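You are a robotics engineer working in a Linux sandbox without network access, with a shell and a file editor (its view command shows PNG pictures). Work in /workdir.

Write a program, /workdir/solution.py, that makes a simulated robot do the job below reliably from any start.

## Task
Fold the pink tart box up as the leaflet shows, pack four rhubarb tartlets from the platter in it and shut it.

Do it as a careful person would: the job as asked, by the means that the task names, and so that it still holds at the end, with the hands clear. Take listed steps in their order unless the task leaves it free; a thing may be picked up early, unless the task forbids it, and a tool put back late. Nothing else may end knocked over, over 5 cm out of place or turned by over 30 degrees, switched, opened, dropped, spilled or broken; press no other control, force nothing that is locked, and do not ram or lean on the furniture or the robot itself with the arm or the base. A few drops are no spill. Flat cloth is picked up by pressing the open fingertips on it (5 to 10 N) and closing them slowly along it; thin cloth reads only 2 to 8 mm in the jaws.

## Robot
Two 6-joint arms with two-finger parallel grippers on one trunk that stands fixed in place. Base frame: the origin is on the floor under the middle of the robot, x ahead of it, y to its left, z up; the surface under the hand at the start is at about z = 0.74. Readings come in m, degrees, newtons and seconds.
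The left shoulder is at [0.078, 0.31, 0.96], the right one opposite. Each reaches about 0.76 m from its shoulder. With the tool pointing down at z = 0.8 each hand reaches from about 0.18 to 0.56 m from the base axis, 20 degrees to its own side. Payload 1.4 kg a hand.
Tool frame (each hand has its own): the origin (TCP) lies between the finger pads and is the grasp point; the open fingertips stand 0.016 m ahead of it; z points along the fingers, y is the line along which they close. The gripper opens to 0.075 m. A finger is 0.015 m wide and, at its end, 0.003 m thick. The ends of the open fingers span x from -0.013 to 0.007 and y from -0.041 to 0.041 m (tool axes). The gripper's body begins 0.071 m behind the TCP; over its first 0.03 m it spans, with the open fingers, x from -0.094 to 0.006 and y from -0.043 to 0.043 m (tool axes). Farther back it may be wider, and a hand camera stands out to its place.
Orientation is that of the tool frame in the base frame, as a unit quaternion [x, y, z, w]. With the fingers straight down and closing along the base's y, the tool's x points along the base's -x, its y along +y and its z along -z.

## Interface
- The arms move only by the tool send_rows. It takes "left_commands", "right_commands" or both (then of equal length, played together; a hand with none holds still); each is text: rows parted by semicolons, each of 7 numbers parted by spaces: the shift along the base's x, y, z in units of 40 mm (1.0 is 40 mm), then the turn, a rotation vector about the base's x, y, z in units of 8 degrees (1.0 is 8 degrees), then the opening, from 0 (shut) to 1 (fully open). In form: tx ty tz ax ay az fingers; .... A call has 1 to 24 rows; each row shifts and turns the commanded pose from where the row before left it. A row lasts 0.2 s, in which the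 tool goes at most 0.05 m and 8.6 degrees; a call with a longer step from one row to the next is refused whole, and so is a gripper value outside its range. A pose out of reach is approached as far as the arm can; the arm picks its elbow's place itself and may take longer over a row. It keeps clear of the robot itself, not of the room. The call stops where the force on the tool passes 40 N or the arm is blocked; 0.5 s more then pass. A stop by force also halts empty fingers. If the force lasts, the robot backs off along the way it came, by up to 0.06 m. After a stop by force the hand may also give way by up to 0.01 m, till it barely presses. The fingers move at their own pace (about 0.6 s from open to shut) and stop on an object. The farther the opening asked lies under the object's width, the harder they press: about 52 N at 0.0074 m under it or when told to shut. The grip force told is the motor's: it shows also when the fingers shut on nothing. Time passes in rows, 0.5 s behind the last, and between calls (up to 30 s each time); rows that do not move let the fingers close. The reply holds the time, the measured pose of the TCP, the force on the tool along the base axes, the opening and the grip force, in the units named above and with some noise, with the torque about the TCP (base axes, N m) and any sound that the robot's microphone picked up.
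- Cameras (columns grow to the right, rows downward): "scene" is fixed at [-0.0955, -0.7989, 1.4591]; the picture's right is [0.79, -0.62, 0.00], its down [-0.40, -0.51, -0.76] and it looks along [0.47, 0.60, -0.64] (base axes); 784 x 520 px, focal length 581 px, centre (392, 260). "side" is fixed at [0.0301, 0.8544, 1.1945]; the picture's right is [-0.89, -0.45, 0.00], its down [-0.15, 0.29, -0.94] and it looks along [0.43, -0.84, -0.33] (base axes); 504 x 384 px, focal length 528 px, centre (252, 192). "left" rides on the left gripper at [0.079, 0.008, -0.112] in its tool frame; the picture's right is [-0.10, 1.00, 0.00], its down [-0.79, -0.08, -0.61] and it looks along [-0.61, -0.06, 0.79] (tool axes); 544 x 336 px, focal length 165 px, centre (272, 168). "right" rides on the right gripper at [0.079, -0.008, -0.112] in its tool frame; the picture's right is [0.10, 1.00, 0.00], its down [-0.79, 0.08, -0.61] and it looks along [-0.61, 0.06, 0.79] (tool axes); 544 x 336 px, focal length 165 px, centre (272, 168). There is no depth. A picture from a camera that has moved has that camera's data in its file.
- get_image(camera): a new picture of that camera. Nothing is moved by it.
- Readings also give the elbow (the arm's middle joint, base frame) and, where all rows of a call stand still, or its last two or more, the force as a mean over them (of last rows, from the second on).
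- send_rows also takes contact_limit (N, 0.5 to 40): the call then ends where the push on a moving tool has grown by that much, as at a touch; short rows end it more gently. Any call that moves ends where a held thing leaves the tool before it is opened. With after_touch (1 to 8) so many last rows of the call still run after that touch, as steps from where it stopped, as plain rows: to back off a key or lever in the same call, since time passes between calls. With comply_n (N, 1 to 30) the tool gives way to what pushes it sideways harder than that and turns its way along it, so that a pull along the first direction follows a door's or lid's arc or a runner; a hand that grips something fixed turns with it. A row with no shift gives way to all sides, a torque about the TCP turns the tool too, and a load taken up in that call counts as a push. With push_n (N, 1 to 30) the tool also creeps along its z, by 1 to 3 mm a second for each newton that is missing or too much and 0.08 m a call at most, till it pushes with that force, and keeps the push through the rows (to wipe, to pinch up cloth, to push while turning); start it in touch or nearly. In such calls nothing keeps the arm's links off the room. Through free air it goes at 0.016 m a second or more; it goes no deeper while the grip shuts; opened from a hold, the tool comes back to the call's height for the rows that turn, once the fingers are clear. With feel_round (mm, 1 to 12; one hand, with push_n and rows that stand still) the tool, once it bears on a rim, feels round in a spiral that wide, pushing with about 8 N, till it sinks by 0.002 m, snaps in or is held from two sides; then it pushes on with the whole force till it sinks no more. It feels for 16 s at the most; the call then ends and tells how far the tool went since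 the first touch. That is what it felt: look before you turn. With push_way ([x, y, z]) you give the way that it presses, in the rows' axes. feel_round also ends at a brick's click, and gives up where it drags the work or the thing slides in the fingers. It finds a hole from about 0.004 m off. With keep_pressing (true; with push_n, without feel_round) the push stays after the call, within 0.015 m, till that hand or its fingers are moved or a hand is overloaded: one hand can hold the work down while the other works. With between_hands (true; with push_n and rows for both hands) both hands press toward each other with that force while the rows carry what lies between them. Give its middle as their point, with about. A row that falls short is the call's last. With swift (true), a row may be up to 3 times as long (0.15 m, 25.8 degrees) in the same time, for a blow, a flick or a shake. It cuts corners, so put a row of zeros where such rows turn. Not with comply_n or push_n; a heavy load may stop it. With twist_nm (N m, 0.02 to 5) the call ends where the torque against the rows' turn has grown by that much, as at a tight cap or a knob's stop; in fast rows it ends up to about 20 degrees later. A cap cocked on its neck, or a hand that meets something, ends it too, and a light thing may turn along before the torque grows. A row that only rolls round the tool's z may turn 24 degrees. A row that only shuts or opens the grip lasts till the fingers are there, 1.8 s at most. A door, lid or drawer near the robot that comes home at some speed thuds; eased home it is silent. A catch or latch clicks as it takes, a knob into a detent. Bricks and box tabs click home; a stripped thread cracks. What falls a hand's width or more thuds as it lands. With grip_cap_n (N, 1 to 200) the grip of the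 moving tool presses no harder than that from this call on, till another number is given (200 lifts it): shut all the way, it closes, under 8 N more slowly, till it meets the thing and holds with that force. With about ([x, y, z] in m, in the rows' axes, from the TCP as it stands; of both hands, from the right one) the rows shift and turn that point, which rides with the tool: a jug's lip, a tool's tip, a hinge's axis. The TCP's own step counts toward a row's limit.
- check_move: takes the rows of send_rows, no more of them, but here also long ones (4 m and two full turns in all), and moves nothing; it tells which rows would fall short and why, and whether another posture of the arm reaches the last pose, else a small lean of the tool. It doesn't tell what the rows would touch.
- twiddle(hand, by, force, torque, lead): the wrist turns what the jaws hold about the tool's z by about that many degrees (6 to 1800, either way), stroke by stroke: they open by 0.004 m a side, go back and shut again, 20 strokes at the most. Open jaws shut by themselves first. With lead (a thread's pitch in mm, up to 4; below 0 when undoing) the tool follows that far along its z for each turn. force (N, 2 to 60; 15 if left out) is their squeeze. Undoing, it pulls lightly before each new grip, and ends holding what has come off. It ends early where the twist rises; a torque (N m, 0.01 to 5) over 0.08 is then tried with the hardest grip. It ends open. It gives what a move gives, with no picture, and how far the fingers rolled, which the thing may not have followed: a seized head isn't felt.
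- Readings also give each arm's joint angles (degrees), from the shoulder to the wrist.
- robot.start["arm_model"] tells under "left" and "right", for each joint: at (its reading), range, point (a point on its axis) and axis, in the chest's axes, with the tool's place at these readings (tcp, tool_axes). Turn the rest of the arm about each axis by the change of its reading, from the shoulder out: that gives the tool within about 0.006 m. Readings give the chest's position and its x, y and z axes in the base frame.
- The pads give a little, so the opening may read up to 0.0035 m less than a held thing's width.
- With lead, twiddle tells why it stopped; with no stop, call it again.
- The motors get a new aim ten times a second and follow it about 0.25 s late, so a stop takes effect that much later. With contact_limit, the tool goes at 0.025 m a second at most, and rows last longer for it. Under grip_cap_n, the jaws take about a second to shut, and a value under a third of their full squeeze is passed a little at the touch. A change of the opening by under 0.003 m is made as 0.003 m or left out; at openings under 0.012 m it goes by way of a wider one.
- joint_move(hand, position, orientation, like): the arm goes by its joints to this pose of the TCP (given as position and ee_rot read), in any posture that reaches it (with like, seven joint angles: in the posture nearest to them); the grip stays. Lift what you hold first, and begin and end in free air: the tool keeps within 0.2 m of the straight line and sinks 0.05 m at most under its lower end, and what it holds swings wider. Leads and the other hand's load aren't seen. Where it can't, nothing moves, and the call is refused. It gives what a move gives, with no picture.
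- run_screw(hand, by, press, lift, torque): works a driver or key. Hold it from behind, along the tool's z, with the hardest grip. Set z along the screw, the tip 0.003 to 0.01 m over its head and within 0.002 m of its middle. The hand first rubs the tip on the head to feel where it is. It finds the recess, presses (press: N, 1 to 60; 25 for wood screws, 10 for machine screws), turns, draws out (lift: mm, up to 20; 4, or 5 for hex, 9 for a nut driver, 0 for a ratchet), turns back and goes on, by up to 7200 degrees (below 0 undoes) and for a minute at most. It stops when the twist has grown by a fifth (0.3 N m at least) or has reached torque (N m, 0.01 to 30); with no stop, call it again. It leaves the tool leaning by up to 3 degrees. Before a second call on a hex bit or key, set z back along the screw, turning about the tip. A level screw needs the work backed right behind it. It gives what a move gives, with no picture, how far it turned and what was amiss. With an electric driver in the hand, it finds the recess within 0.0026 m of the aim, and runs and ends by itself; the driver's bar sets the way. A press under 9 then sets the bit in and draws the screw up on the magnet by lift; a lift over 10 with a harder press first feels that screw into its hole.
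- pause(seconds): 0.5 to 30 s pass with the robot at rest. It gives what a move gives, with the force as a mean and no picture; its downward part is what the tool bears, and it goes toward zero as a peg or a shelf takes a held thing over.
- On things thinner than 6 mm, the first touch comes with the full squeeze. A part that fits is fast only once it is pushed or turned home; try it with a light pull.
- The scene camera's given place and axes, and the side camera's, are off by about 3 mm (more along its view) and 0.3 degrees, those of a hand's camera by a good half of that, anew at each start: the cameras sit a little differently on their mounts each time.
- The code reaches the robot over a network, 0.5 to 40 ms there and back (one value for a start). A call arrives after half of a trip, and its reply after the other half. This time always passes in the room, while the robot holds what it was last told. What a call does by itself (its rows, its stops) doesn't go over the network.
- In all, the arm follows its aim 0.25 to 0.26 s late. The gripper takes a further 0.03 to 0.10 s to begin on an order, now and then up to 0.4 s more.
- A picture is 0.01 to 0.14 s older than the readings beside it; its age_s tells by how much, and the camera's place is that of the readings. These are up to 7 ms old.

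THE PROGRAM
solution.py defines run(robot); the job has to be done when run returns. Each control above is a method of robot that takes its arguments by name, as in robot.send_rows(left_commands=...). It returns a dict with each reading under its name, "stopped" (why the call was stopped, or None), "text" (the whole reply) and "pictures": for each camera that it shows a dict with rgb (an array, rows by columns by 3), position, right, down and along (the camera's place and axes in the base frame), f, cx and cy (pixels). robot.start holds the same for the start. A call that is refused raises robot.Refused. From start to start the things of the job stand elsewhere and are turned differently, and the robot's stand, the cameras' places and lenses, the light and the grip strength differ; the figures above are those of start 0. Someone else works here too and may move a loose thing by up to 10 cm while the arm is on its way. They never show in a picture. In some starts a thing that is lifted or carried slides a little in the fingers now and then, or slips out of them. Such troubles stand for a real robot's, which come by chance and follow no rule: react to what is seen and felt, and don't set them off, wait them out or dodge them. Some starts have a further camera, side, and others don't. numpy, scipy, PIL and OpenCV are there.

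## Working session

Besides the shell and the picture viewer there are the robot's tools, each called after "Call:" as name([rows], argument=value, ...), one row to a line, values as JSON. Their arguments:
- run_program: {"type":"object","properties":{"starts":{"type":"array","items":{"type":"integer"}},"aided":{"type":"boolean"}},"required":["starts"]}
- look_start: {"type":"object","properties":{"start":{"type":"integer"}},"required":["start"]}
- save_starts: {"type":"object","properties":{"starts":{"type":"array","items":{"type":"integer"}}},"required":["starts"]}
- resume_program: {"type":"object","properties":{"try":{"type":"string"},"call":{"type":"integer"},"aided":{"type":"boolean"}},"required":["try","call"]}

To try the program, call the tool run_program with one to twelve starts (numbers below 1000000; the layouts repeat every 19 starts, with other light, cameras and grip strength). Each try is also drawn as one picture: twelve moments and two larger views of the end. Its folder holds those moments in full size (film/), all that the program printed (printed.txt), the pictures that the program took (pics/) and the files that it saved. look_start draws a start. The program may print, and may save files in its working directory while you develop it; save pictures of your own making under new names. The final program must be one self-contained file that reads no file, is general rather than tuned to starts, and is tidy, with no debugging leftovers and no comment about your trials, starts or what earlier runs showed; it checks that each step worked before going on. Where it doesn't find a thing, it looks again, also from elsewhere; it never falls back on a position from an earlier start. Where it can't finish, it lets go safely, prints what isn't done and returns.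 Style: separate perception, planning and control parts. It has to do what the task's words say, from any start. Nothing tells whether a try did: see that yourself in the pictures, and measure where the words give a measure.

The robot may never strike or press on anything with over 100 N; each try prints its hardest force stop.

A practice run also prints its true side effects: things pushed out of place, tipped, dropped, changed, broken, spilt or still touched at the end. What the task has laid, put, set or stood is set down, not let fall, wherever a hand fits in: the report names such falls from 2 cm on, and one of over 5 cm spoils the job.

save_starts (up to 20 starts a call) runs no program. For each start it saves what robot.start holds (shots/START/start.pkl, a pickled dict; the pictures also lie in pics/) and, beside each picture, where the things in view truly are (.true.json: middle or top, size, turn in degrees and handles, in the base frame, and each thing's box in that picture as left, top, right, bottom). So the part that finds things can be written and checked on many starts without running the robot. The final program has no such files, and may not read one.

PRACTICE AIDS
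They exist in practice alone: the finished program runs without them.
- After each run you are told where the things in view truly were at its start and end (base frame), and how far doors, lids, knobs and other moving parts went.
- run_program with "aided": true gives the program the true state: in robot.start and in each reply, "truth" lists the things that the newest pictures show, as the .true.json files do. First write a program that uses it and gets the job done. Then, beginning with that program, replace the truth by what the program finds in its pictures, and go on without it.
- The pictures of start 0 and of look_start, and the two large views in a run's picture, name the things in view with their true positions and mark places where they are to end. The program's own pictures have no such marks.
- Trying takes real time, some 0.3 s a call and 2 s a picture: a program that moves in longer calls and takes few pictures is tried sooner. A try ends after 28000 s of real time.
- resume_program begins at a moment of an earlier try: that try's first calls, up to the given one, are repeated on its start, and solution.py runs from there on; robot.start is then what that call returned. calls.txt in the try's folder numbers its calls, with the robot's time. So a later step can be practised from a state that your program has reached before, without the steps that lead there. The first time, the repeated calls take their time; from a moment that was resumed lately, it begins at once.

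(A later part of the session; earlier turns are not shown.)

```bash
cd /workdir && cat src/h_folds.py
```

```text
class Folds(Moves):
    """The motions that fold the box."""
    jammed = False

    def raise_panel(self, stroke):
        """Lift a panel off the table: squeeze it from rim to hinge, tilt the hand and clasp it."""
        rig, panel, hand = self.rig, stroke.panel, self.begin(stroke)
        box, width = self.tracker.box, panel.depth + 0.003
        outward = box[:3, :3] @ panel.outward
        self.press(hand, box @ outer_pose(stroke, -2.2, FULL_OPEN, panel.depth + 0.008), PINCH_PUSH, -3 * outward)
        self.tracker.doubt(stroke.name)
        widths = np.arange(width - 0.0025, FULL_OPEN - 0.003, 0.0031)[::-1]
        push, inner = -PINCH_PUSH * Z - 3 * outward, fingertip(stroke.rotation, 0.45 * width, -panel.outward)
        if not rig.follow(hand, [hand.goal] * len(widths), widths, [push] * len(widths), at=inner * (0, 1, 1)):
            raise Stuck("the squeeze was stopped")
        tip = apply(inverse(box) @ hand.pose, fingertip(stroke.rotation, hand.width, panel.outward))
        box = shifted(box, ((tip - panel.pivot) @ panel.outward - panel.depth) * outward)
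        tilts = np.arange(0, stroke.tilt + 1, 3)
        rig.glide(hand, [box @ pinch_pose(stroke, tilt, width, 0.003) for tilt in tilts], push=push)
        rig.glide(hand, box @ pinch_pose(stroke, stroke.tilt, width + 0.01, 0), width + 0.01, -4 * Z, rest=1)
        self.box_at(box)
        tools, widths = self.clasp(hand, stroke, 13, 70, 4)
        rig.glide(hand, self.tracker.box @ tools[[-2, -3]], widths[[-2, -3]], step=0.008)
        rig.glide(hand, [hand.target] * 2 + [self.tracker.box @ stroke.tools[0]], FULL_OPEN, step=0.02)
        self.see(hand, {stroke.name: 28})

    def crease(self, stroke):
        """Clasp a raised panel, bend it past upright and hold it there."""
        rig, hand, rest = self.rig, self.begin(stroke), rest_angle(stroke.degrees)

        def bend(start, end):
            angles = np.linspace(start, end, 2 + int(abs(end - start) / 7))[1:]
            rig.glide(hand, [self.tracker.box @ face_pose(stroke, a) for a in angles], push=-4 * Z, degrees=8, rest=1)
            self.check_grip(hand)

        self.tracker.doubt(stroke.name)
        self.clasp(hand, stroke, min(slope_of(stroke.name, self.tracker.angles), 80), 90, 2)
        bend(90, stroke.degrees)
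        rig.wait(SET_TIME)
        bend(stroke.degrees, stroke.back)
        self.carried(hand, face_pose(stroke, stroke.back))
        self.let_go(hand)
        self.see(hand, {"top": 5, "inner": rest - 8} if stroke.name == "inner" else {stroke.name: rest})

    def flatten(self, stroke):
        """Lay a standing panel nearly flat, so that it springs back to upright."""
        rig, hand = self.rig, self.begin(stroke)
        self.press(hand, self.tracker.box @ stroke.way[0], FLATTEN_PUSH)
        self.tracker.doubt(stroke.name)
        box = self.tracker.box
        way = shifted(box, apply(hand.pose, TIPS) - apply(box @ stroke.way[0], TIPS)) @ stroke.way
        if not rig.glide(hand, way[1:], stroke.widths[1:], -FLATTEN_PUSH * Z, step=0.003, rest=1):
            raise Stuck("the push was stopped")
        rig.wait(SET_TIME)
        rig.glide(hand, way[-3::-2], stroke.widths[-3::-2], -FLATTEN_PUSH * Z, step=0.005, rest=1)
        self.let_off(hand)
        self.see(hand, {stroke.name: rest_angle(stroke.degrees - 12)})

    def fold_ear(self, stroke):
        """Take an ear by its faces, twist it far in and hold it there."""
        rig, name, hand = self.rig, stroke.name, self.begin(stroke, 0.04)
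        box, angles, grip = self.tracker.box, self.tracker.angles, stroke.tools[1]
        slant = 0.036 * np.radians(stroke.start - angles[stroke.wall]) * PANELS[stroke.wall].outward
        self.tracker.doubt(name)
        rig.glide(hand, box @ shifted(grip, slant), step=0.015)
        rig.glide(hand, [hand.target, box @ grip], 0.0, rest=2)
        self.check_grip(hand)
        rest = rest_angle(stroke.degrees)
        there, back = (np.arange(stroke.degrees, end, -7.5) for end in (max(angles[name], -12), rest))
        rig.glide(hand, [box @ ear_pose(stroke, a) for a in there[::-1]], degrees=8.2, rest=1)
        rig.wait(SET_TIME)
        self.check_grip(hand)
        rig.glide(hand, [box @ ear_pose(stroke, a) for a in back], degrees=8.2, rest=1)
        self.let_go(hand)
        self.see(hand, {name: rest - 2})

    def swing(self, hand, stroke, tilt, radius, lift):
        """Push the half-raised front wall upright with the outer fingertip, harder if it lags."""
        box, panel, angles = self.tracker.box, stroke.panel, np.linspace(45, 90, 7)
        for force in (4, 6, 8):
            tools = [box @ outer_pose(stroke, tilt, hand.width, *on_face(a, radius)) for a in angles]
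            pushes = [force * box[:3, :3] @ turn_deg(panel.axis, a) @ Z * (1, 1, lift) for a in angles]
            self.rig.glide(hand, tools, push=pushes, rest=1)
            tip = apply(inverse(box) @ hand.pose, fingertip(stroke.rotation, hand.width, Y)) - panel.pivot
            reached, angles = np.degrees(np.arctan2(tip[2], tip[1] - CARD / 2)), [90, 90]
            if reached > 84:
                break
        return reached

    def lift_front(self, stroke):
        """Lift the front wall by the inner wall, then push it upright from below."""
        rig, tracker, hand = self.rig, self.tracker, self.begin(stroke, 0.04)
        if tracker.angles["front"] < 12:
            way = tracker.box @ stroke.lift
            self.seize(hand, way[1])
            tracker.doubt("front")
            for tool in way[2:-2]:
                rig.insist(hand, tool)
            rig.wait(SET_TIME)
            self.check_grip(hand)
            rig.glide(hand, way[-2], rest=1)
            rig.glide(hand, way[[-2, -2, -1]], GAPE, step=0.02)
            self.see(hand, {"front": 20, "inner": tracker.angles["inner"]})
        way = tracker.box @ stroke.shove
        tracker.doubt("front")
        rig.glide(hand, way[:2], FULL_OPEN, step=0.02, degrees=8)
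        rig.settle(hand, way[1], 0.003)
        rig.glide(hand, way[2], step=0.008)
        rig.glide(hand, way[3], push=2.5 * Z, step=0.008)
        reached = self.swing(hand, stroke, -45, 0.04, lift=1)
        rig.wait(SET_TIME)
        rig.glide(hand, way[-2:], step=0.015)
        self.see(hand, {"front": rest_angle(reached), "inner": tracker.angles["inner"]})

    def roll_in(self, stroke):
        """Push the front wall upright, roll the inner wall in and press its tabs home."""
        rig, hand = self.rig, self.begin(stroke)
        box, raised = self.tracker.box, 0
        self.tracker.doubt("front", "inner")
        rig.glide(hand, box @ stroke.shove[1], step=0.015)
        rig.settle(hand, box @ stroke.shove[1], 0.003)
        self.swing(hand, stroke, -52, 0.037, lift=0)
        rig.glide(hand, line(hand.pose, box @ stroke.roll[0], 0.005)[0], push=-3 * box[:3, 1], rest=1)
        rig.heard = ""
        for tool, width, down in zip(box @ stroke.roll, stroke.widths, (0, 3, 5, 7, 9, 12)):
            raised += 0.6 * (hand.target[2, 3] - raised - hand.pose[2, 3])
            rig.glide(hand, shifted(tool, raised * Z), [width], -4 * box[:3, 1] - down * Z,
                      step=0.005, degrees=3, rest=1)
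        rig.grip(hand, 0.0)
        if not 0.002 < hand.width < 0.015:
            rig.glide(hand, [hand.pose] * 3 + [backed(hand.pose, 0.07)], FULL_OPEN, step=0.02)
            raise Stuck("the inner wall has not gone down")
        clicks = self.seat(hand, stroke)
        rig.glide(hand, hand.pose, GAPE if clicks else FULL_OPEN, rest=1)
        rig.glide(hand, box @ stroke.away, step=0.02)
        if not clicks:
            raise Stuck("the tabs have not clicked")
        self.tracker.expect_creases(LOCKED, 2)
        self.eyes.look(hand.side)

    def seat(self, hand, stroke):
        """Press the roll down with the palm while the jaws work its tabs over the slots."""
        rig, box = self.rig, self.tracker.box
        rig.glide(hand, box @ stroke.seat, 0.016, np.outer((0, 3, 8), -Z) - 2 * box[:3, 1], degrees=4, rest=1, at=PALM)
        self.let_off(rig.other(hand))
        rig.grip(hand, 0.0)
        widths = [0] * 3 + [0.012, 0.012, 0.006] * 3 + [0.012] * 3
        since_click = 0
        for force in (28, 31, 34, 34, 34, 34):
            pushes = [force / 2] + [force] * (len(widths) - 3) + [force / 2 + 3, 6]
            since_click += rig.heard.count("click") >= 2
            rig.follow(hand, [hand.q] * len(widths), widths, np.outer(pushes, -Z), at=PALM)
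            if since_click == 2:
                break
        return rig.heard.count("click")

    def lift_back(self, stroke):
        """Lift the lid by its flap till the fingers can get under it."""
        rig, hand = self.rig, self.begin(stroke, 0.04)
        way = self.tracker.box @ stroke.tools
        self.seize(hand, way[1])
        self.tracker.doubt("back")
        rig.glide(hand, way[2:-3], step=0.025)
        rig.wait(SET_TIME)
        rig.glide(hand, way[-3:-1], step=0.025, rest=1)
        self.let_go(hand, 0.05)
        self.see(hand, {"back": 22, "lid": 0, "flap": self.tracker.angles["flap"]})

    def push_lid(self, hand, stroke, start, end):
        """Follow the lid over a part of its way, and go back if it jams."""
        tools = [self.tracker.box @ lid_pose(stroke, a) for a in np.linspace(start, end, 2 + int(abs(end - start) / 5))]
        self.rig.glide(hand, tools, step=0.02, rest=1)
        if end > start and hand.lag(tools[-1]) > 0.015:
            self.rig.glide(hand, tools[np.argmin([hand.lag(tool) for tool in tools[1:]])::-1], step=0.02)
            self.tracker.doubt("back", "lid")
            self.jammed = True
            raise Stuck("something is in the way of the lid")
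        self.tracker.expect_creases(lid_angles(end), 3)

    def raise_back(self, stroke):
        """Push the back wall upright and let its crease set."""
        hand = self.begin(stroke, 0.0)
        self.push_lid(hand, stroke, slope_of("lid", self.tracker.angles) - 3, LID_UP)
        self.rig.wait(SET_TIME)
        self.push_lid(hand, stroke, LID_UP, 35)
        self.let_go(hand, 0.0)
        self.see(hand, {"back": 40, "lid": 4})

    def spread(self, stroke):
        """Pull the side walls apart, as far as their locked ears let them go."""
        hand = self.hold(stroke)
        outward = self.tracker.box[:3, :3] @ stroke.panel.outward
        self.rig.glide(hand, hand.target, push=4 * outward - 2.5 * Z, rest=6)
        self.rig.glide(hand, hand.target, push=-2.5 * Z, rest=1)
        self.tracker.expect_creases({"near": 89, "far": 89}, 2)
        self.release()
        self.see(hand, {})

    def shut_lid(self, stroke):
        """One hand brings the lid over and then backs the box; the other tucks the flap in."""
        tracker = self.tracker
        strokes = self.planner.choose(tuck_step(tracker.angles), tracker.box)
        if not strokes:
            raise Stuck("no hand reaches the flap")
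        pusher = self.begin(stroke, 0.0)
        self.push_lid(pusher, stroke, slope_of("lid", tracker.angles) - 3, LID_HANDED)
        self.release()
        pusher.holding = stroke
        self.tuck(*strokes)

    def tuck(self, stroke, backstop):
        """Take over the lid, fold its flap in behind the front wall and press it down."""
        rig, tracker, hand = self.rig, self.tracker, self.begin(stroke)
        other = rig.other(hand)
        rig.glide(hand, tracker.box @ stroke.way[:2], push=-0.7 * Z, rest=1)
        tracker.expect_creases(lid_angles(TUCK[0][0]), 2)
        hand.holding = stroke
        self.let_go(other, 0.0)
        self.hold(backstop)
        box, hand.holding = tracker.box, None
        tracker.doubt("lid", "flap")
        pushes = [(0, 1), (0, 1), (1, 1), (2, 1), (3, 1), (3, 2), (3, 2), (0, 3), (0, 3), (0, 4)]
        for tool, width, (inward, down) in zip(box @ stroke.way[2:-1], stroke.widths[2:-1], pushes):
            rig.glide(hand, tool, [width], -inward * box[:3, 1] - down * Z, step=0.005, degrees=4, rest=1)
        self.let_off(hand)
        rig.grip(hand, 0.0)
        rig.glide(hand, box @ stroke.way[-1], push=-2 * Z, rest=1)
        self.let_off(hand)
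        self.let_go(other, 0.0)
        self.see(hand, {"back": 90, "lid": 89, "flap": 90})
```

```bash
cd /workdir && cat src/i_job.py; cat exp/e41.py exp/e40.py; cat mk.sh final.sh
```

```text
class Packing(Moves):
    """The motions that bring a tartlet into the box."""

    def feels(self, hand, squeeze):
        """Whether the jaws press that hard; so small a force does not show in every reading."""
        for _ in range(3):
            if hand.squeeze < squeeze:
                self.rig.wait(0.5)
        return hand.squeeze >= squeeze

    def lower_round(self, hand, tartlet, pick):
        """Lower the open jaws round a tartlet, steering by the hand's camera."""
        rig = self.rig
        for height in (0.03, 0):
            seen = self.eyes.tartlets_near(hand.side, tartlet)
            if len(seen) == 0 or length(seen[0] - tartlet) > 0.02:
                raise Stuck("the tartlet is not where it was")
            down = shifted(self.tracker.box @ pick.tools[1], seen[0] - tartlet)
            rig.glide(hand, [shifted(down, 0.03 * Z), shifted(down, height * Z)], step=0.012)
        if hand.pose[2, 3] > down[2, 3] + 0.008:
            seen = apply(inverse(hand.pose), self.eyes.tartlets_near(hand.side, tartlet))
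            if len(seen) == 0 or abs(seen[0, 1]) > 0.006:
                raise Stuck("a finger has landed on a tartlet")
        for _ in range(3):
            rig.settle(hand, down, 0.003, 2)
            rig.relax(hand)
            if hand.lag(down) < 0.007:
                return
        raise Stuck("the jaws do not get down round the tartlet")

    def close_gently(self, hand):
        """Close in the gripper's least steps to a squeeze of about 2 N.

        The order always stays a little over the width reached: jaws that stall wider than asked bite harder."""
        rig = self.rig
        rig.grip(hand, TART_GRIP + 3 * LEAST_STEP, 1, tries=1)
        for _ in range(6):
            rig.grip(hand, hand.width - 0.77 * LEAST_STEP, 1, tries=1)
            if hand.width < TART_GRIP + LEAST_STEP / 2:
                rig.grip(hand, hand.width + LEAST_STEP / 4, 1, tries=1)
                if self.feels(hand, 0.9):
                    return
            if hand.width < TART_GRIP - LEAST_STEP / 2:
                break
        rig.grip(hand, TART_OPENING)
        raise Stuck("the jaws feel no tartlet")

    def pack(self, tartlet, spot, pick, place):
        """Take a tartlet (base frame) to a spot in the box. Returns where it then stands in the box."""
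        rig, tracker, self.stroke = self.rig, self.tracker, place
        self.park(rig.other(rig.hands[pick.side]))
        hand = self.reach(pick)
        self.lower_round(hand, tartlet, pick)
        self.close_gently(hand)
        for stroke, step in ((pick, 0.015), (place, 0.03)):
            rig.glide(hand, tracker.box @ stroke.tools[0], step=step)
            if not self.feels(hand, 0.5):
                raise Stuck("the tartlet is not in the jaws")
        with contextlib.suppress(Stuck):
            self.eyes.look(hand.side)
        above, down = tracker.box @ place.tools
        rig.glide(hand, [above, shifted(down, -0.002 * Z)], step=0.01, rest=1)
        rig.glide(hand, [hand.target] * 2 + [above], TART_OPENING, step=0.015)
        seen = apply(inverse(tracker.box), self.eyes.tartlets_near(hand.side, apply(tracker.box, spot)))
        if len(seen) == 0 or length(seen[0] - spot) > ON_SPOT:
            raise Stuck("the tartlet is not in its place")
        return seen[0]


# =====================================================================================
# The job
# =====================================================================================

class Unfinished(Exception):
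    """A step has failed in all its tries."""


class Job:
    """Folding, packing and shutting; each step is repeated until its result is seen."""
    EARS = ["near back ear", "far back ear", "far front ear", "near front ear"]
    WINGS = ["near wing", "far wing"]

    def __init__(self, robot):
        self.rig = rig = Rig(robot)
        self.eyes, self.tracker, self.table = Eyes(rig), rig.tracker, Table()
        self.planner = Planner(self.tracker, self.table)
        self.folds, self.packing = Folds(rig, self.eyes, self.planner), Packing(rig, self.eyes, self.planner)
        self.loose, self.packed = [], {}

    @property
    def angles(self):
        return self.tracker.angles

    def attempt(self, what, action):
        try:
            action()
            return True
        except (Stuck, self.rig.robot.Refused) as reason:
            print(f"{what}: {reason}")
            return False

    def achieve(self, what, done, action, tries=12):
        """Repeat an action till it has worked, each time with other strokes if there are any."""
        for _ in range(tries):
            if done():
                return
            self.folds.stroke = self.packing.stroke = None
            if not self.attempt(what, action):
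                self.recover(what)
            if not done():
                self.planner.failed += filter(None, [self.folds.stroke, self.packing.stroke])
        if not done():
            raise Unfinished(what)

    def recover(self, what):
        """Back off and look at the whole box with all cameras, one hand's from above."""
        def look(choice):
            if choice is not None:
                self.folds.overlook(self.tracker["place"], choice)
            self.eyes.look(*SIDES, *self.eyes.fixed)

        self.attempt("backing off", self.folds.withdraw)
        self.attempt("looking again", lambda: look(None))
        if not any(self.attempt("looking from above", lambda: look(choice)) for choice in range(4)):
            raise Unfinished(what)

    def survey(self):
        """Find the blank and what is round it, and learn from it how the arms truly stand."""
        rig, eyes, folds, tracker = self.rig, self.eyes, self.folds, self.tracker
        for hand in rig.hands.values():
            folds.park(hand)
        pictures = eyes.pictures([*SIDES, *eyes.fixed])
        eyes.find_blank(pictures)
        self.table.survey(eyes.views(pictures), tracker["place"])
        pictures = pictures[2:]
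        for side in reversed(SIDES):
            strokes, seen = folds.lookouts(tracker["place"], [side])[:12], 0
            while strokes and seen < 2:
                hand = folds.reach(strokes.pop(0))
                picture = rig.picture(side)
                if tracker.update([picture]) > eyes.GOOD if seen else eyes.calibrate(picture):
                    pictures, seen = [*pictures, rig.masked(picture)], seen + 1
                strokes.sort(key=lambda s: -length(hand.arm.solve(tracker.box @ s.tools[0])[0] - hand.q))
            if not seen:
                raise Stuck(f"the {side} camera does not show the blank")
            folds.park(rig.hands[side])
        pictures += eyes.pictures(SIDES)
        self.table.platter = self.find_loose(pictures, len(SPOTS))[:, :2]
        self.table.survey(eyes.views(pictures), tracker["place"])

    def find_loose(self, pictures, count):
        """The tartlets outside the box; more pictures are added while fewer than `count` are seen."""
        for attempt in range(5):
            found = self.eyes.tartlets(pictures)
            if len(found) >= count:
                break
            hints = np.vstack([found[:, :2], self.table.platter])
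            spot = hints.mean(0) if len(hints) and attempt < 3 else self.tracker["place"] + (0.45 - 0.08 * attempt) * Y
            pictures += self.eyes.pictures([self.packing.overlook(spot, attempt)])
        return found[:count]

    def fold_panel(self, name, degrees):
        folds = self.folds

        def action():
            if slope_of(name, self.angles) < RAISED:
                folds.raise_panel(folds.prepare(pinch_step(self.angles, name)))
            if slope_of(name, self.angles) >= RAISED:
                folds.crease(folds.prepare(crease_step(self.angles, name, degrees)))

        least = rest_angle(degrees) - 12
        self.achieve(f"folding the {name} panel", lambda: slope_of(name, self.angles) > least, action)

    def fold_sides(self):
        """Raise the side walls, and crease the inner wall, by which the front wall is lifted later."""
        def trouble(name):
            choice = self.planner.choose(pinch_step(self.angles, name), self.tracker.box, 0.1)
            return choice[0].cost if choice else np.inf

        for name in sorted(("near", "far"), key=trouble):
            self.fold_panel(name, 135)
        self.fold_panel("inner", 120)

    def fold_ears(self, names=EARS, least=70):
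        for k, name in enumerate(names):
            starts = itertools.cycle((None, 64, 58) if "front" in name else (None,))

            def action():
                later = (ear_step(self.angles, other) for other in names[k + 1:])
                self.folds.fold_ear(self.folds.prepare(ear_step(self.angles, name, next(starts)), later))

            self.achieve(f"folding the {name}", lambda: self.angles[name] > least, action)

    def fold_front(self):
        folds = self.folds

        def action():
            if self.angles["front"] < HALF_UP:
                folds.lift_front(folds.prepare(lift_step(self.angles), [roll_step({**self.angles, "front": 50})]))
            if self.angles["front"] >= HALF_UP:
                folds.roll_in(folds.prepare(roll_step(self.angles)))

        self.achieve("locking the front wall", lambda: self.angles["front"] > 80, action)

    def fold_lid(self):
        """Crease the wings and the flap while the lid lies flat, and clear the back wall's way of ears."""
        folds = self.folds
        self.fold_ears(self.EARS[:2], 87)
        for name in self.WINGS:
            self.fold_panel(name, 100)
        self.fold_panel("flap", 110)
        for name in self.WINGS:
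            self.achieve(f"folding the {name}", lambda: self.angles[name] > 90,
                         lambda: folds.flatten(folds.prepare(flatten_step(self.angles, name, 172))))

    def fold_back(self):
        folds = self.folds

        def action():
            later = [lid_step({**self.angles, "back": 21, "lid": 0}), tuck_step(self.angles)]
            if slope_of("lid", self.angles) < 15:
                folds.lift_back(folds.prepare(back_step(self.angles), later))
            folds.raise_back(folds.prepare(lid_step(self.angles, LID_UP), later))
            folds.release()

        self.achieve("raising the back wall", lambda: self.angles["back"] > 31, action)

    def take_stock(self):
        """See which places in the box are taken, and where the other tartlets are."""
        eyes = self.eyes
        camera = self.packing.overlook(self.tracker["place"])
        eyes.look(camera)
        box, pictures = self.tracker.box, eyes.pictures([camera])
        view, strays = eyes.views(pictures)[0], []
        self.packed = {index: spot for index, spot in enumerate(SPOTS) if is_taken(*view, apply(box, spot))}
        for tartlet in find_tartlets(*view, TABLE + CARD):
            spot = apply(inverse(box), tartlet)
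            distances = length(SPOTS - spot)
            if distances.min() < ON_SPOT:
                self.packed[distances.argmin()] = spot
            elif in_box(box, tartlet):
                strays.append(tartlet)
                self.packed = {k: at for k, at in self.packed.items() if length(at - spot) > 0.045}
        missing = len(SPOTS) - len(self.packed) - len(strays)
        outside = self.find_loose(pictures + eyes.pictures(eyes.fixed), missing) if missing > 0 else []
        self.loose = strays + sorted(outside, key=lambda tartlet: -tartlet[0])
        if len(outside) == len(SPOTS):
            self.table.platter = outside[:, :2]

    def pack_one(self):
        planner, tracker = self.planner, self.tracker
        if not self.loose:
            self.take_stock()
        free = [index for index in range(len(SPOTS)) if index not in self.packed]
        if not free or not self.loose:
            return
        (tartlet, *rest), self.loose = self.loose, []
        if in_box(tracker.box, tartlet):
            free.sort(key=lambda index: length(apply(tracker.box, SPOTS[index]) - tartlet))
        packed = np.reshape(list(self.packed.values()), (-1, 3))
        for _ in range(3):
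            spot, *others = apply(inverse(tracker.box), [tartlet, *rest])
            picks = planner.picks(spot, np.vstack([packed, *others]))
            steps = [tart_step(self.angles, SPOTS[index], np.delete(SPOTS, index, 0), TART_OPENING,
                               sorted({pick.grasp for pick in picks})) for index in free]
            strokes = planner.transfer(picks, steps[0])
            if strokes:
                self.packed[free[0]] = self.packing.pack(tartlet, SPOTS[free[0]], *strokes)
                self.loose = rest
                if not rest:
                    self.take_stock()
                return
            self.packing.move_box(planner.best_place(steps))

    def pack(self):
        for count in range(1, len(SPOTS) + 1):
            self.achieve(f"packing tartlet {count}", lambda: len(self.packed) >= count, self.pack_one)

    def shut(self):
        folds, planner = self.folds, self.planner

        def action():
            if folds.jammed:
                folds.jammed = False
                folds.spread(folds.prepare(spread_step(self.angles)))
            push, tuck = lid_step(self.angles), tuck_step(self.angles)
            if not planner.choose(tuck, self.tracker.box):
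                folds.move_box(planner.best_place([push, tuck]))
            folds.shut_lid(folds.prepare(push, [tuck]))

        self.achieve("shutting the lid", lambda: slope_of("lid", self.angles) > 172, action)

    def leave(self):
        self.attempt("letting go", self.folds.withdraw)
        for hand in self.rig.hands.values():
            self.attempt("clearing the hands", lambda: self.folds.park(hand))

    def carry_out(self):
        if not any(self.attempt("finding the box", self.survey) for _ in range(3)):
            raise Unfinished("finding the box")
        self.fold_sides()
        self.fold_ears()
        self.fold_front()
        self.fold_lid()
        self.fold_back()
        self.pack()
        self.shut()


def run(robot):
    job = Job(robot)
    try:
        job.carry_out()
        print("The box is folded, packed and shut.")
    except Unfinished as step:
        print(f"Not done: {step}, and the steps after it.")
    finally:
        job.leave()


_fs=flatten_step
def flatten_step(angles,name,degrees): return _fs(angles,name,160 if name=='near wing' else degrees)
_ach=Job.achieve
def _ach2(job,what,done,action,tries=12):
    if what=='folding the near wing': done=lambda: job.angles['near wing']>78
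    return _ach(job,what,done,action,4 if what=='shutting the lid' else tries)
Job.achieve=_ach2
def run(robot):
    job=begin_job(robot); finish(job,last='pack'); f=job.folds
    def lean_in():
        f.hold(f.prepare(Step(job.angles,hold_strokes('near',96),hold_strokes('far',90)))); job.rig.wait(1); f.release(); f.see(job.rig.hands['right'],{})
    job.attempt('lean in',lean_in)
    f.jammed=not hasattr(robot,'send_rows')
    ck(job,'leaned'); finish(job,'shut')
def run(robot):
    finish(begin_job(robot))
#!/bin/sh
cd /workdir; cat src/*.py exp/dev.py exp/$1.py > solution.py; python3 -m py_compile solution.py
#!/bin/sh
cd /workdir; cat src/*.py | sed -e :a -e '/^\n*$/{$d;N;ba' -e '}' > solution.py; python3 -m py_compile solution.py; wc -l solution.py
```

```bash
cd /workdir && cat src/e_plan2.py; cat exp/dev.py
```

```text
BITE, GAPE = 0.024, 0.032  # how deep the jaws take a panel, and how far they open for it
RAISED = 15  # degrees from which a finger gets under a panel
HALF_UP = 36  # degrees from which a fingertip can push the front wall upright
PINCH_PUSH, PIN_PUSH, FLATTEN_PUSH, TRAY_PUSH = 26, 24, 20, 16


def has_handle(angles):
    """Whether a side wall stands by which the box can be slid."""
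    return max(angles["near"], angles["far"]) >= RAISED


def hinge_grips(name, leans=(12, 24), places=(0, 0.025, -0.025)):
    """Tool rotations and hinge points from which a panel with a level hinge is worked."""
    panel = ROLL if name == "inner" else PANELS[name]
    return [Stroke(side, 0.3 * (lean / leans[-1]) ** 2 + 2 * abs(along),
                   [n for n in NAMES if name in lineage(n)] + lineage(name), name=name, panel=panel,
                   rotation=turn_deg(panel.outward, lean) @ upright_tool(flip * panel.outward),
                   hinge=panel.pivot + along * np.abs(panel.axis))
            for side, flip, lean, along in itertools.product(
                SIDES, (1, -1), [0, *leans, *np.negative(leans)], places)]


def pinch_pose(stroke, tilt, width, inset):
    """The inner fingertip stands on the card, `inset` inside a panel's hinge."""
    panel = stroke.panel
    return tool_at(turn_deg(panel.axis, tilt) @ stroke.rotation,
                   stroke.hinge - inset * panel.outward + CARD / 2 * Z,
                   fingertip(stroke.rotation, width, -panel.outward))


def outer_pose(stroke, tilt, width, out, up=-CARD / 2):
    """The outer fingertip is `out` beyond a panel's hinge and `up` above it."""
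    panel = stroke.panel
    return tool_at(turn_deg(panel.axis, tilt) @ stroke.rotation,
                   stroke.hinge + out * panel.outward + up * Z,
                   fingertip(stroke.rotation, width, panel.outward))


def span_poses(stroke, tips):
    """Tool poses and openings for pairs of inner and outer fingertip places (out, up)."""
    inner, outer = np.swapaxes(tips, 0, 1)
    out, up = (outer - inner).T
    widths, tilts = np.hypot(out, up), np.degrees(np.arctan2(up, out))
    return np.array([outer_pose(stroke, *row) for row in np.c_[tilts, widths, outer]]), widths


def on_face(degrees, radius):
    """A point (out from the hinge, up) on the outer face of a panel."""
    return (radius * heading(degrees) + CARD / 2 * heading(degrees - 90))[:2]


def clasp_pose(stroke, degrees, bite=BITE, tilt=0.0):
    """Tool pose and opening with a raised panel's rim `bite` up the outer finger and the
    inner fingertip on its face."""
    panel, slant = stroke.panel, np.radians(degrees - tilt)
    rim = apply(about(stroke.hinge, panel.axis, degrees),
                stroke.hinge + panel.depth * panel.outward - CARD / 2 * Z)
    width = (bite * np.cos(slant) + CARD) / np.sin(slant)
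    on_tool = fingertip(stroke.rotation, width, panel.outward) - bite * Z
    return tool_at(turn_deg(panel.axis, tilt) @ stroke.rotation, rim, on_tool), width


def face_pose(stroke, degrees):
    """The jaws hold a panel flat between them."""
    return clasp_pose(stroke, degrees, BITE, degrees - 90)[0]


def pinch_step(angles, name):
    """Pinch a flat panel up and clasp it. Less tilt has to do while no wall stands to slide the box by."""
    strokes = []
    for less in (0,) if has_handle(angles) else (0, 7, 13):
        for stroke in hinge_grips(name):
            stroke.tilt, stroke.cost = (48 if name == "inner" else 36) - less, stroke.cost + less / 10
            down = outer_pose(stroke, -4, FULL_OPEN, stroke.panel.depth + 0.009)
            strokes.append(stroke.through(
                [shifted(down, 0.07 * Z), down, outer_pose(stroke, 0, 0.04, stroke.panel.depth),
                 pinch_pose(stroke, stroke.tilt, 0.05, 0), face_pose(stroke, 90)],
                [FULL_OPEN, FULL_OPEN, 0.04, 0.06, 0.03], [0, PINCH_PUSH, PINCH_PUSH, PINCH_PUSH, 0]))
    return Step(angles, strokes)


def crease_step(angles, name, degrees):
    """Clasp a raised panel and bend it past upright."""
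    strokes = hinge_grips(name)
    for stroke in strokes:
        stroke.degrees, stroke.back = degrees, max(82, rest_angle(degrees) + 4)
        down, back = clasp_pose(stroke, 35)[0], face_pose(stroke, stroke.back)
        stroke.through([shifted(down, 0.07 * Z), down, face_pose(stroke, degrees), back, backed(back, 0.06)],
                       [FULL_OPEN, FULL_OPEN, 0, 0.03, 0.03])
    return Step(angles, strokes)


def flatten_step(angles, name, degrees):
    """One fingertip holds the card down while the other lays a standing panel over on it."""
    strokes = hinge_grips(name)
    depth = PANELS[name].depth
    inner = np.array([-depth - 0.004, CARD / 2])
    outers = [inner + FULL_OPEN * heading(tilt)[:2] for tilt in (4, 12)]
    outers += [on_face(*point) for point in np.linspace((90, 0.55 * depth), (degrees, 0.7 * depth), 8)]
    for stroke in strokes:
        stroke.degrees = degrees
        stroke.way, stroke.widths = span_poses(stroke, [(inner, outer) for outer in outers])
        stroke.through([shifted(stroke.way[0], 0.07 * Z), *stroke.way[[0, 5, -1]]],
                       stroke.widths[[0, 0, 5, -1]], [0] + [FLATTEN_PUSH] * 3)
    return Step(angles, strokes)


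def hold_strokes(name, degrees, places=(0, 0.05, -0.05)):
    """Take a standing panel by its faces."""
    strokes = hinge_grips(name, (16, 31), places)
    for stroke in strokes:
        grip, stroke.degrees = face_pose(stroke, degrees), degrees
        stroke.through([backed(grip, 0.06), grip], [GAPE, 0.01])
    return strokes


def pin_strokes(spots, push, yaws, leans):
    """The shut fingertips hold card down on the table."""
    strokes = []
    for side, spot, yaw, lean in itertools.product(SIDES, spots, yaws, leans):
        rotation = leaning(yaw, lean)
        down = tool_at(rotation, (*spot, CARD / 2), fingertip(rotation))
        strokes.append(Stroke(side, 0.004 * lean, kind="pin").through([shifted(down, 0.075 * Z), down], 0, [0, push]))
    return strokes


def ear_seat(wall, degrees, angles):
    """The spot on a back ear's upper edge on which a fingertip holds its side wall."""
    ear = f"{wall} back ear"
    return apply(panel_frames({wall: degrees, ear: angles[ear]})[ear], 0.13 * PANELS[wall].outward - 0.135 * Y)


def straddle_strokes(angles):
    """The open fingertips stand on both back ears, which keeps both side walls upright."""
    near, far = (ear_seat(wall, 92, angles) for wall in ("near", "far"))
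    strokes = []
    for side, flip, lean in itertools.product(SIDES, (1, -1), (8, 16, 24)):
        rotation = turn_deg(X, lean) @ upright_tool(flip * unit((far - near) * (1, 1, 0)))
        down = tool_at(rotation, (near + far) / 2)
        strokes.append(Stroke(side, lean / 60, ["near back ear", "far back ear"], kind="straddle").through(
            [shifted(down, 0.06 * Z), down], FULL_OPEN, [0, 21]))
    return strokes


def ear_pose(stroke, degrees):
    """The jaws hold an ear that is bent by some degrees."""
    wall = np.interp(degrees, (18, 60), (stroke.start, stroke.upright))
    return panel_frames({stroke.wall: wall, stroke.name: degrees})[stroke.name] @ stroke.grip


def ear_step(angles, name, start=None):
    """Take an ear from above by its faces and twist it in. If its wall leans out at the
    `start` (degrees), the ear's tip rises over a ridge in the card."""
    ear, strokes = PANELS[name], []
    wall = PANELS[ear.parent]
    spot = wall.pivot + 0.03 * wall.outward + (EAR_Y + 0.04) * ear.outward
    locked = angles["front"] > 80
    for side, flip, upright, lean, degrees in itertools.product(
            SIDES, (1, -1), (89,) if locked else (86, 80), (0, 12, -12), (159,) if locked else (159, 146, 130)):
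        rotation = np.array([np.cross(flip * Z, -wall.outward), flip * Z, -wall.outward]).T
        stroke = Stroke(side, abs(lean) / 60 + (159 - degrees) / 40, lineage(name), name=name,
                        wall=ear.parent, start=start or upright, upright=upright, degrees=degrees,
                        grip=tool_at(turn_deg(Z, lean) @ rotation, spot, (-0.008, 0, TIP)))
        tools = [ear_pose(stroke, a) for a in np.linspace(max(angles[name], -12), degrees, 5)]
        strokes.append(stroke.through([backed(tools[0], 0.05), *tools, backed(tools[2], 0.06)], 0.03))
    other = "far" if ear.parent == "near" else "near"
    places = [0.055] + [0.12] * bool(angles[f"{other} front ear"] < 8)
    return Step(angles, strokes, tray_holds(angles) if locked else hold_strokes(other, angles[other] + 3, places)
                + hold_strokes("inner", slope_of("inner", angles) + 3, (0, 0.06, -0.06)))


# Angles of the front wall and of the roll on it while the hand that holds the roll lifts both.
FRONT_LIFT = [(0, 68), (14, 70), (28, 64), (40, 54), (20, 60)]
# Ways of the outer fingertip (tilt, distance out from the hinge, height): from under the
# front wall till that stands, and from behind the half-raised wall till that stands.
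FRONT_SHOVE = [(-45, 0.085, 0.08), (-45, 0.07, 0.007), (-45, 0.039, 0.008), (-45, 0.034, 0.02),
               (-45, 0.0, 0.04), (-45, 0.04, 0.04), (-45, 0.085, 0.08)]
FRONT_PUSH = [(-52, 0.09, 0.07), (-52, 0.038, 0.02), (-52, 0.002, 0.036)]
# The inner fingertip strokes the inner wall in and down, which draws the top strip over:
# its distance out from the hinge, its height, and the height of the outer fingertip.
FRONT_ROLL = [(-0.023, 0.072, 0.037), (-0.025, 0.06, 0.036), (-0.027, 0.049, 0.034),
              (-0.029, 0.033, 0.027), (-0.022, 0.015, 0.015), (-0.011, 0.009, 0.009)]


def lift_step(angles):
    """Lift the front wall by the inner wall and push it upright from below."""
    strokes, front = hinge_grips("inner", (15, 30), (0,)), PANELS["front"]
    for stroke in strokes:
        lift = [about(front.pivot, front.axis, wall) @ face_pose(stroke, roll) for wall, roll in FRONT_LIFT]
        stroke.lift = np.array([backed(lift[0], 0.05), *lift, backed(lift[-1], 0.05)])
        stroke.panel, stroke.hinge = front, front.pivot
        stroke.shove = np.array([outer_pose(stroke, tilt, FULL_OPEN, *at) for tilt, *at in FRONT_SHOVE])
        stroke.through([*stroke.lift, *stroke.shove], 0.05)
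    return Step(angles, strokes, pin_strokes([(0, -0.03)], PIN_PUSH, range(-90, 91, 30), (0, 25, 50)))


def roll_step(angles):
    """Push the front wall upright, roll the inner wall in and press it home with the palm."""
    strokes = []
    for stroke in hinge_grips("front", (12, 20), (0.045, -0.045)):
        if stroke.rotation[0, 0] * stroke.hinge[0] < 0:  # the palm would come down beyond the roll's end
            continue
        stroke.shove = np.array([outer_pose(stroke, tilt, FULL_OPEN, *at) for tilt, *at in FRONT_PUSH])
        tips = [((out, up), on_face(90, height)) for out, up, height in FRONT_ROLL]
        stroke.roll, stroke.widths = span_poses(stroke, tips)
        upright = upright_tool(stroke.rotation[:, 1])
        stroke.seat = np.array([
            tool_at(upright @ turn_deg(Y, lean), stroke.hinge - 0.0035 * Y + height * Z, (-0.011, 0, TIP))
            for lean, height in ((10, 0.012), (18, 0.012), (25, 0.012))])
        stroke.away = np.array([stroke.seat[1], backed(stroke.seat[0], 0.06)])
        stroke.touches += ["near front ear", "far front ear", "near", "far"]
        strokes.append(stroke.through([*stroke.shove, *stroke.roll, *stroke.seat, *stroke.away], 0.05))
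    return Step(angles, strokes, straddle_strokes(angles))


# Degrees of the lid's way: at the first the back wall stands, at the second the hands change over.
LID_UP, LID_HANDED = 104, 150


def lid_angles(degrees):
    """The back wall rises first, then the lid goes over; 180 degrees is shut."""
    back = np.interp(degrees, (0, 25, LID_UP), (0, 25, 90))
    return {"back": back, "lid": degrees - back}


def lid_frame(degrees):
    return panel_frames(lid_angles(degrees))["lid"]


def tray_holds(angles):
    """Holds that leave the lid room to go past upright: a side wall, or the floor with the wrist over the front."""
    sides = [stroke for wall in ("near", "far") for stroke in hold_strokes(wall, 88, (0.05, 0.072))]
    pins = pin_strokes([(0.03, 0.024), (-0.03, 0.024)], TRAY_PUSH, range(-135, -44, 15), (36, 40))
    for stroke in pins:
        stroke.cost += 0.5
    return clear_of_card(sides + pins, {**angles, **lid_angles(LID_UP + 10)}, 0.008, first=-1)


# Angles of the back wall and the lid while the hand on the flap lifts both.
BACK_LIFT = [(0, 0), (8, 8), (20, 12), (36, 12), (52, 12), (66, 12), (46, 6), (26, 0)]


def back_step(angles):
    """Lift the lid by its flap, which bends the back wall up."""
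    strokes = hinge_grips("flap", (15, 30, 45), (0, -0.04))
    for stroke in strokes:
        grip = face_pose(stroke, angles["flap"] + 5)
        tools = [panel_frames({"back": back, "lid": lid})["lid"] @ grip for back, lid in BACK_LIFT]
        stroke.through([backed(tools[0], 0.06), *tools, backed(tools[-1], 0.06)], 0.04)
    return Step(angles, strokes, tray_holds(angles))


def lid_pose(stroke, degrees):
    """The shut fingers touch the outside of the lid, and slide toward its hinge as it goes down."""
    lid, over = lid_frame(degrees), np.interp(degrees, (LID_UP, LID_HANDED), (0, 1))
    lean = np.interp(degrees, (70, LID_HANDED), (stroke.lean, 35))
    rotation = leaning(stroke.yaw + 35 * over, lean) @ turn_deg(Z, stroke.roll)
    tool = tool_at(rotation, apply(lid, (0.03 * over - 0.056, 0.07 * over + 0.03 - FLAP_Y, -CARD / 2)))
    centres, radii = gripper_centres(inverse(lid) @ tool, 0.0), GRIPPER[:, 3]
    beside = np.maximum(PANELS["lid"].outside_by(centres), 0)
    above = beside < radii
    depth = (centres[above, 2] + np.sqrt(radii[above] ** 2 - beside[above] ** 2)).max() + CARD / 2
    return shifted(tool, -depth * lid[:3, 2])


def lid_step(angles, degrees=LID_HANDED):
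    """Push the back wall upright and the lid on over the box."""
    strokes, start = [], slope_of("lid", angles) - 3
    for yaw, lean, roll in itertools.product((-20, 0, 20, 40), (50, 60, 70), (70, 90)):
        stroke = Stroke("right", abs(yaw - 10) / 100 + abs(lean - 60) / 100, NAMES, yaw=yaw, lean=lean, roll=roll)
        tools = [lid_pose(stroke, a) for a in np.linspace(start, degrees, 8)]
        strokes.append(stroke.through([backed(tools[0], 0.06), *tools], 0.0))
    if degrees <= LID_UP:
        return Step(angles, strokes, tray_holds(angles))
    return Step(angles, strokes, clear_of_card(stop_strokes("left", -0.045, 1), {**angles, **lid_angles(degrees + 5)}))


def spread_step(angles):
    """Each hand takes a side wall and leans it out, which makes room for the lid's wings."""
    return Step(angles, hold_strokes("near", 85), hold_strokes("far", 85))


def stop_strokes(side, x, end):
    """The shut fingertips stand against the front wall (end 1) or the back wall (end -1)."""
    strokes = []
    for yaw, lean, roll in itertools.product((45, 65, 90), (25, 40, 55), (0, 30, 60, 90)):
        tool = tool_at(leaning(-end * yaw, lean) @ turn_deg(Z, -end * roll), (x, end * END_Y, 0.033))
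        centres = gripper_centres(tool, 0.0)
        beyond = END_Y + CARD / 2 - (end * centres[:, 1] - GRIPPER[:, 3])[centres[:, 2] < WALL].min()
        tool = shifted(tool, end * beyond * Y)
        strokes.append(Stroke(side, abs(lean - 45) / 100, ["front", "back"], kind="stop").through(
            [shifted(tool, (0, end * 0.065, 0.04)), shifted(tool, end * 0.012 * Y), tool], 0.0))
    return strokes


# One fingertip keeps the lid down while the other folds the flap in behind the front wall:
# degrees of the lid's way and of the flap, and how far from its hinge the flap is touched.
TUCK = [(160, 52, 0.033), (160, 72, 0.032), (160, 90, 0.031), (161, 107, 0.03),
        (166, 107, 0.028), (171, 105, 0.023)]


def tuck_step(angles):
    """Tuck the flap in and press the lid shut."""
    def point(degrees, flap=0, beyond=-0.028):
        frame = panel_frames({**lid_angles(degrees), "flap": flap})["flap"]
        return apply(frame, (0, -FLAP_Y - beyond, -CARD / 2))[1:] - (END_Y, 0)

    def spanning(degrees, tilt, width):
        return point(degrees), point(degrees) + width * heading(tilt)[:2]

    tips = [spanning(LID_HANDED, -20, FULL_OPEN), spanning(160, -20, FULL_OPEN), spanning(160, -6, FULL_OPEN),
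            *[(point(at[0]), point(*at)) for at in TUCK],
            spanning(173, -20, 0.04), spanning(175, -11, 0.055), spanning(179, -11, 0.06),
            spanning(180, -15, 0.001)]
    strokes = [stroke for stroke in hinge_grips("front", (15, 30), (0, -0.025)) if stroke.side == "left"]
    for stroke in strokes:
        stroke.way, stroke.widths = span_poses(stroke, tips)
        stroke.touches = NAMES
        stroke.through([backed(stroke.way[0], 0.04), *stroke.way], [FULL_OPEN, *stroke.widths])
    return Step({**angles, **lid_angles(160)}, strokes, stop_strokes("right", 0, -1))


# Places of the tartlets on the floor of the box, the back row first.
SPOTS = np.array([(x, y - 0.002, CARD / 2) for y in (-0.035, 0.035) for x in (0.035, -0.035)])
ON_SPOT = 0.015
LEANS = (0, 12, 24, 34, 44)
TART_GRIP, TART_OPENING, CARRY_HEIGHT = 0.050, 0.065, 0.068


def tart_step(angles, spot, others, opening, grasps):
    """Bring the pads to the rim of a tartlet on a spot (box frame), with some hands and leans."""
    strokes, frames = [], panel_frames(angles)
    for (side, lean), yaw in itertools.product(grasps, range(-180, 180, 15)):
        down = tool_at(leaning(yaw, lean), spot + 0.021 * Z, (-0.003, 0, 0.005))
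        centres = gripper_centres(down, opening)
        room = np.minimum(box_distance(centres, frames, NAMES[1:]), tart_distance(centres, others))
        room = (room - GRIPPER[:, 3]).min()
        if room > 0.002:
            stroke = Stroke(side, lean / 100 - 60 * min(room, 0.008), kind="pick", yaw=yaw, lean=lean,
                            grasp=(side, max(lean, 0)))
            strokes.append(stroke.through([shifted(down, (CARRY_HEIGHT - spot[2]) * Z), down], opening))
    return Step(angles, strokes)


def lookout_step(angles, spot, sides=SIDES):
    """Hold a hand's camera so that it sees a spot (box frame) past the fingers."""
    strokes = []
    for side, yaw, lean, distance in itertools.product(sides, range(-180, 180, 20), (0, 20, 40), (0.3, 0.4)):
        rotation = leaning(yaw, lean)
        tool = tool_at(rotation, spot - distance * leaning(yaw, lean + 15)[:, 2], camera_mount(side)[:3, 3])
        room = (box_distance(gripper_centres(tool, FULL_OPEN), panel_frames(angles)) - GRIPPER[:, 3]).min()
        if room > 0.05:
            strokes.append(Stroke(side, lean / 100 + 3 * distance).through([tool]))
    return Step(angles, strokes)


import pickle, time, os
np.set_printoptions(precision=4,suppress=True,linewidth=200)
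TN={'right side':'near','left side':'far','front wall':'front','wall top':'top','inner wall':'inner','back wall':'back','lid':'lid','lid flap':'flap',
    'right front ear':'near front ear','right back ear':'near back ear','left front ear':'far front ear','left back ear':'far back ear','right lid wing':'near wing','left lid wing':'far wing'}
SH={'near':'N','far':'F','front':'fr','top':'top','inner':'in','back':'bk','lid':'lid','flap':'flap','near front ear':'NF','near back ear':'NB','far front ear':'FF','far back ear':'FB','near wing':'NW','far wing':'FW'}
def truth_of(r):
    ang={}; box=None
    for t in r.get('truth') or []:
        if t['name'][14:] in TN and 'now' in t: ang[TN[t['name'][14:]]]=t['now']
        if t['name']=='pink tart box': box=[*t['centre'],(t['yaw']%360)-180,t['tilt']]
    return box,ang
def short(ang): return ' '.join(f'{SH[k]}={ang[k]:.0f}' for k in SH if k in ang and abs(ang[k])>0.6)
class Spy:
    def __init__(s,robot,n=0): s._r=robot; s.start=robot.start; s.Refused=robot.Refused; s.n=n; s.last=robot.start; s.t=0
    def __getattr__(s,k):
        f=getattr(s._r,k)
        def g(**kw):
            s.n+=1; r=f(**kw); s.last=r; s.t=r.get('time_s',s.t)
            for t in r.get('truth') or []:
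                if t['name'] in('platter','rhubarb tartlet'):
                    old=DEV.setdefault(t['name'],[]); c=np.array(t['centre'])
                    if all(length(c-o)>.012 for o in old) and c[2]<.775: old.append(c); log('   T',s.n,t['name'][:4],I(c*1e3),'tilt',t.get('tilt'))
            for kk,v in r.items():
                if not kk.startswith(('left_','right_','chest','left joints','right joints')) and kk not in('text','time_s','truth','pictures','taken','stops so far') and not kk.startswith('stopped in') and v and (DEV.get(kk)!=v or not kk.startswith('hardest')) and not DEV.update({kk:v}): log('   !',s.n,kk[:30],str(v).replace('stopped in ','')[:200])
            return r
        return g
def checkpoint(rig,name,extra=None):
    r=rig.robot; rig.robot=None; rep=rig.reply; rig.reply=None
    pickle.dump((r.n,flat((rig,extra),{})),open(name+'.ck','wb')); rig.robot=r; rig.reply=rep
    log('=> CK',name,r.n,round(r.t))
def flat(o,seen):
    if isinstance(o,dict): return {k:flat(v,seen) for k,v in o.items()}
    if type(o) in (list,tuple): return type(o)(flat(v,seen) for v in o)
    if hasattr(o,'__dict__') and type(o).__name__ in globals():
        if id(o) in seen: return {'__ref':id(o)}
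        seen[id(o)]=1
        return {'__cls':type(o).__name__,'__id':id(o),'d':flat(o.__dict__,seen)}
    return o
def unflat(o,seen):
    if isinstance(o,dict):
        if '__ref' in o: return seen[o['__ref']]
        if '__cls' in o:
            x=object.__new__(globals()[o['__cls']]); seen[o['__id']]=x; x.__dict__.update(unflat(o['d'],seen)); return x
        return {k:unflat(v,seen) for k,v in o.items()}
    if type(o) in (list,tuple): return type(o)(unflat(v,seen) for v in o)
    return o
def restore(robot,path):
    n,f=pickle.load(open(path,'rb')); rig,extra=unflat(f,{})
    if robot: rig.robot=Spy(robot,n); rig.reply=robot.start; rig.heard=''
    return rig,extra
_picture=Rig.picture
def snap(rig,name,data=None):
    p=_picture(rig,name); p.widths={s:h.width for s,h in rig.hands.items()}
    if data is None:
        r=rig.robot.last; p.file=f'p{rig.robot.n:04d}_{name}.pk'; p.truth=truth_of(r); DEV['pics'].append(p); del DEV['pics'][:-4]
        pickle.dump((name,r['pictures'][name],p.joints,p.widths,p.truth,flat(rig.tracker,{})),open(p.file,'wb'))
    return p
Rig.picture=snap
_look=Eyes.look; _fit=Eyes.fit
def _fit2(eyes,ps):
    q=_fit(eyes,ps); DEV['fits'].append(q); return q
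Eyes.fit=_fit2
def errors(tr,ps):
    b=None; a={}
    for p in ps: b=p.truth[0] or b; a.update(p.truth[1])
    e=np.zeros(3) if not b else np.r_[(np.array(b[:2])-tr['place'][:2])*1e3,b[3]-np.degrees(tr['place'][2])]
    return b,a,e,{k:tr.angles[k]-v for k,v in a.items()}
def _look2(eyes,*names):
    rig=eyes.rig; tr=rig.tracker; DEV['pics']=[]; DEV['fits']=[]
    try: _look(eyes,*names)
    finally:
        b,a,e,d=errors(tr,DEV['pics'])
        log(rig.robot.n,'LOOK',''.join(n[:2] for n in names),I(np.array(DEV['fits'])*100),'e'+I(e),' '.join(f'{SH[k]}{a[k]:.0f}{v:+.0f}' for k,v in d.items() if abs(v)>3.5), '' if b else short(tr.angles))
        if DEV.get('fix'):
            for k,v in d.items():
                if abs(v)>DEV['fix']: tr.expect_crease(k,a[k],1); log('   FIXED',k)
Eyes.look=_look2
def begin_job(robot):
    DEV['job']=Job(Spy(robot)); return DEV['job']
DEV={'seen':{},'shown':{},'pics':[],'fits':[]}
def log(*a):
    with open('trace.txt','a') as f: builtins.print(*a,file=f)
I=lambda v:','.join(str(round(x)) for x in v)
def changes(rig,key,tol=1.5):
    b,a=truth_of(rig.robot.last); old=DEV[key]; ch={k:v for k,v in a.items() if abs(v-old.get(k,0))>tol}; old.update(ch)
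    db='' if not b else I(np.r_[apply(inverse(rig.tracker.box),np.array(b[:3]))[:2]*1e3,b[3]-np.degrees(rig.tracker['place'][2])])+(f' tilt{b[4]}' if b[4]>1 else '')
    return ' '.join([f'b{db}']+[f'{SH[k]}={v:.0f}' for k,v in ch.items()])
import sys
def _traced(name):
    f=getattr(Rig,name)
    def g(rig,h,*a,**k):
        r=f(rig,h,*a,**k); fr=sys._getframe(1)
        if not isinstance(fr.f_locals.get('self'),Rig):
            B=inverse(rig.tracker.box); T=B@h.pose
            log(rig.robot.n,fr.f_code.co_name[:9],h.side[0],I(apply(T,(-.0035,0,TIP))*1e3),'d'+I((apply(T,TIPS)-apply(B@h.target,TIPS))*1e3),f"w{h.width*1e3:.1f} F{I(rig.reply[h.side+'_ft_force'])} g{rig.reply[h.side+'_grasp_force']:.0f}",changes(rig,'seen'),'FAIL' if r is False and name!='insist' else '')
            if fr.f_code.co_name in DEV.get('film',()): snap(rig,DEV.get('cam') or h.side)
        return r
    setattr(Rig,name,g)
for _n in ('glide','follow','grip','send','settle','insist','anchor'): _traced(_n)
def _told(cls,name):
    f=getattr(cls,name)
    def g(m,*a,**k):
        s=next((x for x in a if isinstance(x,Stroke)),None)
        tag=name+(f" {getattr(s,'name',s.kind)} {s.side[0]}{s.cost:.1f}" if s else '')
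        if name in DEV.get('ck',()): DEV['job'].args=a; ck(DEV['job'],name+str(m.rig.robot.n))
        log('==',m.rig.robot.n,tag,I(m.tracker['place']*(1e3,1e3,57.3)))
        try: return f(m,*a,**k)
        finally:
            if name!='hold': log('=>',m.rig.robot.n,tag,changes(m.rig,'shown',2.5))
    setattr(cls,name,g)
for _n in ('move_box','hold'): _told(Moves,_n)
for _n in ('raise_panel','crease','flatten','fold_ear','lift_front','roll_in','lift_back','raise_back','shut_lid','tuck'): _told(Folds,_n)
_told(Packing,'pack')
def _staged(name):
    f=getattr(Job,name)
    def g(job,*a):
        f(job,*a)
        if not a: ck(job,name)
    setattr(Job,name,g)
STAGES=['survey','fold_sides','fold_ears','fold_front','fold_lid','fold_back','pack','shut']
for _n in STAGES: _staged(_n)
import builtins
def print(*a,**k):
    builtins.print(*a,**k)
    if 'job' in DEV and DEV['job'].rig.robot: log('=> PRINT',DEV['job'].rig.robot.n,*a)
def finish(job,first='survey',last='shut'):
    try:
        for n in STAGES[STAGES.index(first):STAGES.index(last)+1]: getattr(job,n)()
        print('DONE',last)
    except Unfinished as e: print('UNFINISHED',e)
    if last=='shut': job.leave()
def ck(job,name):
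    job.planner.random=None; checkpoint(job.rig,name,job); job.planner.random=np.random.default_rng(0)
def back(robot,path):
    rig,job=restore(robot,'/workdir/runs/'+path+'.ck'); job.planner.random=np.random.default_rng(0); DEV['job']=job; return job
```

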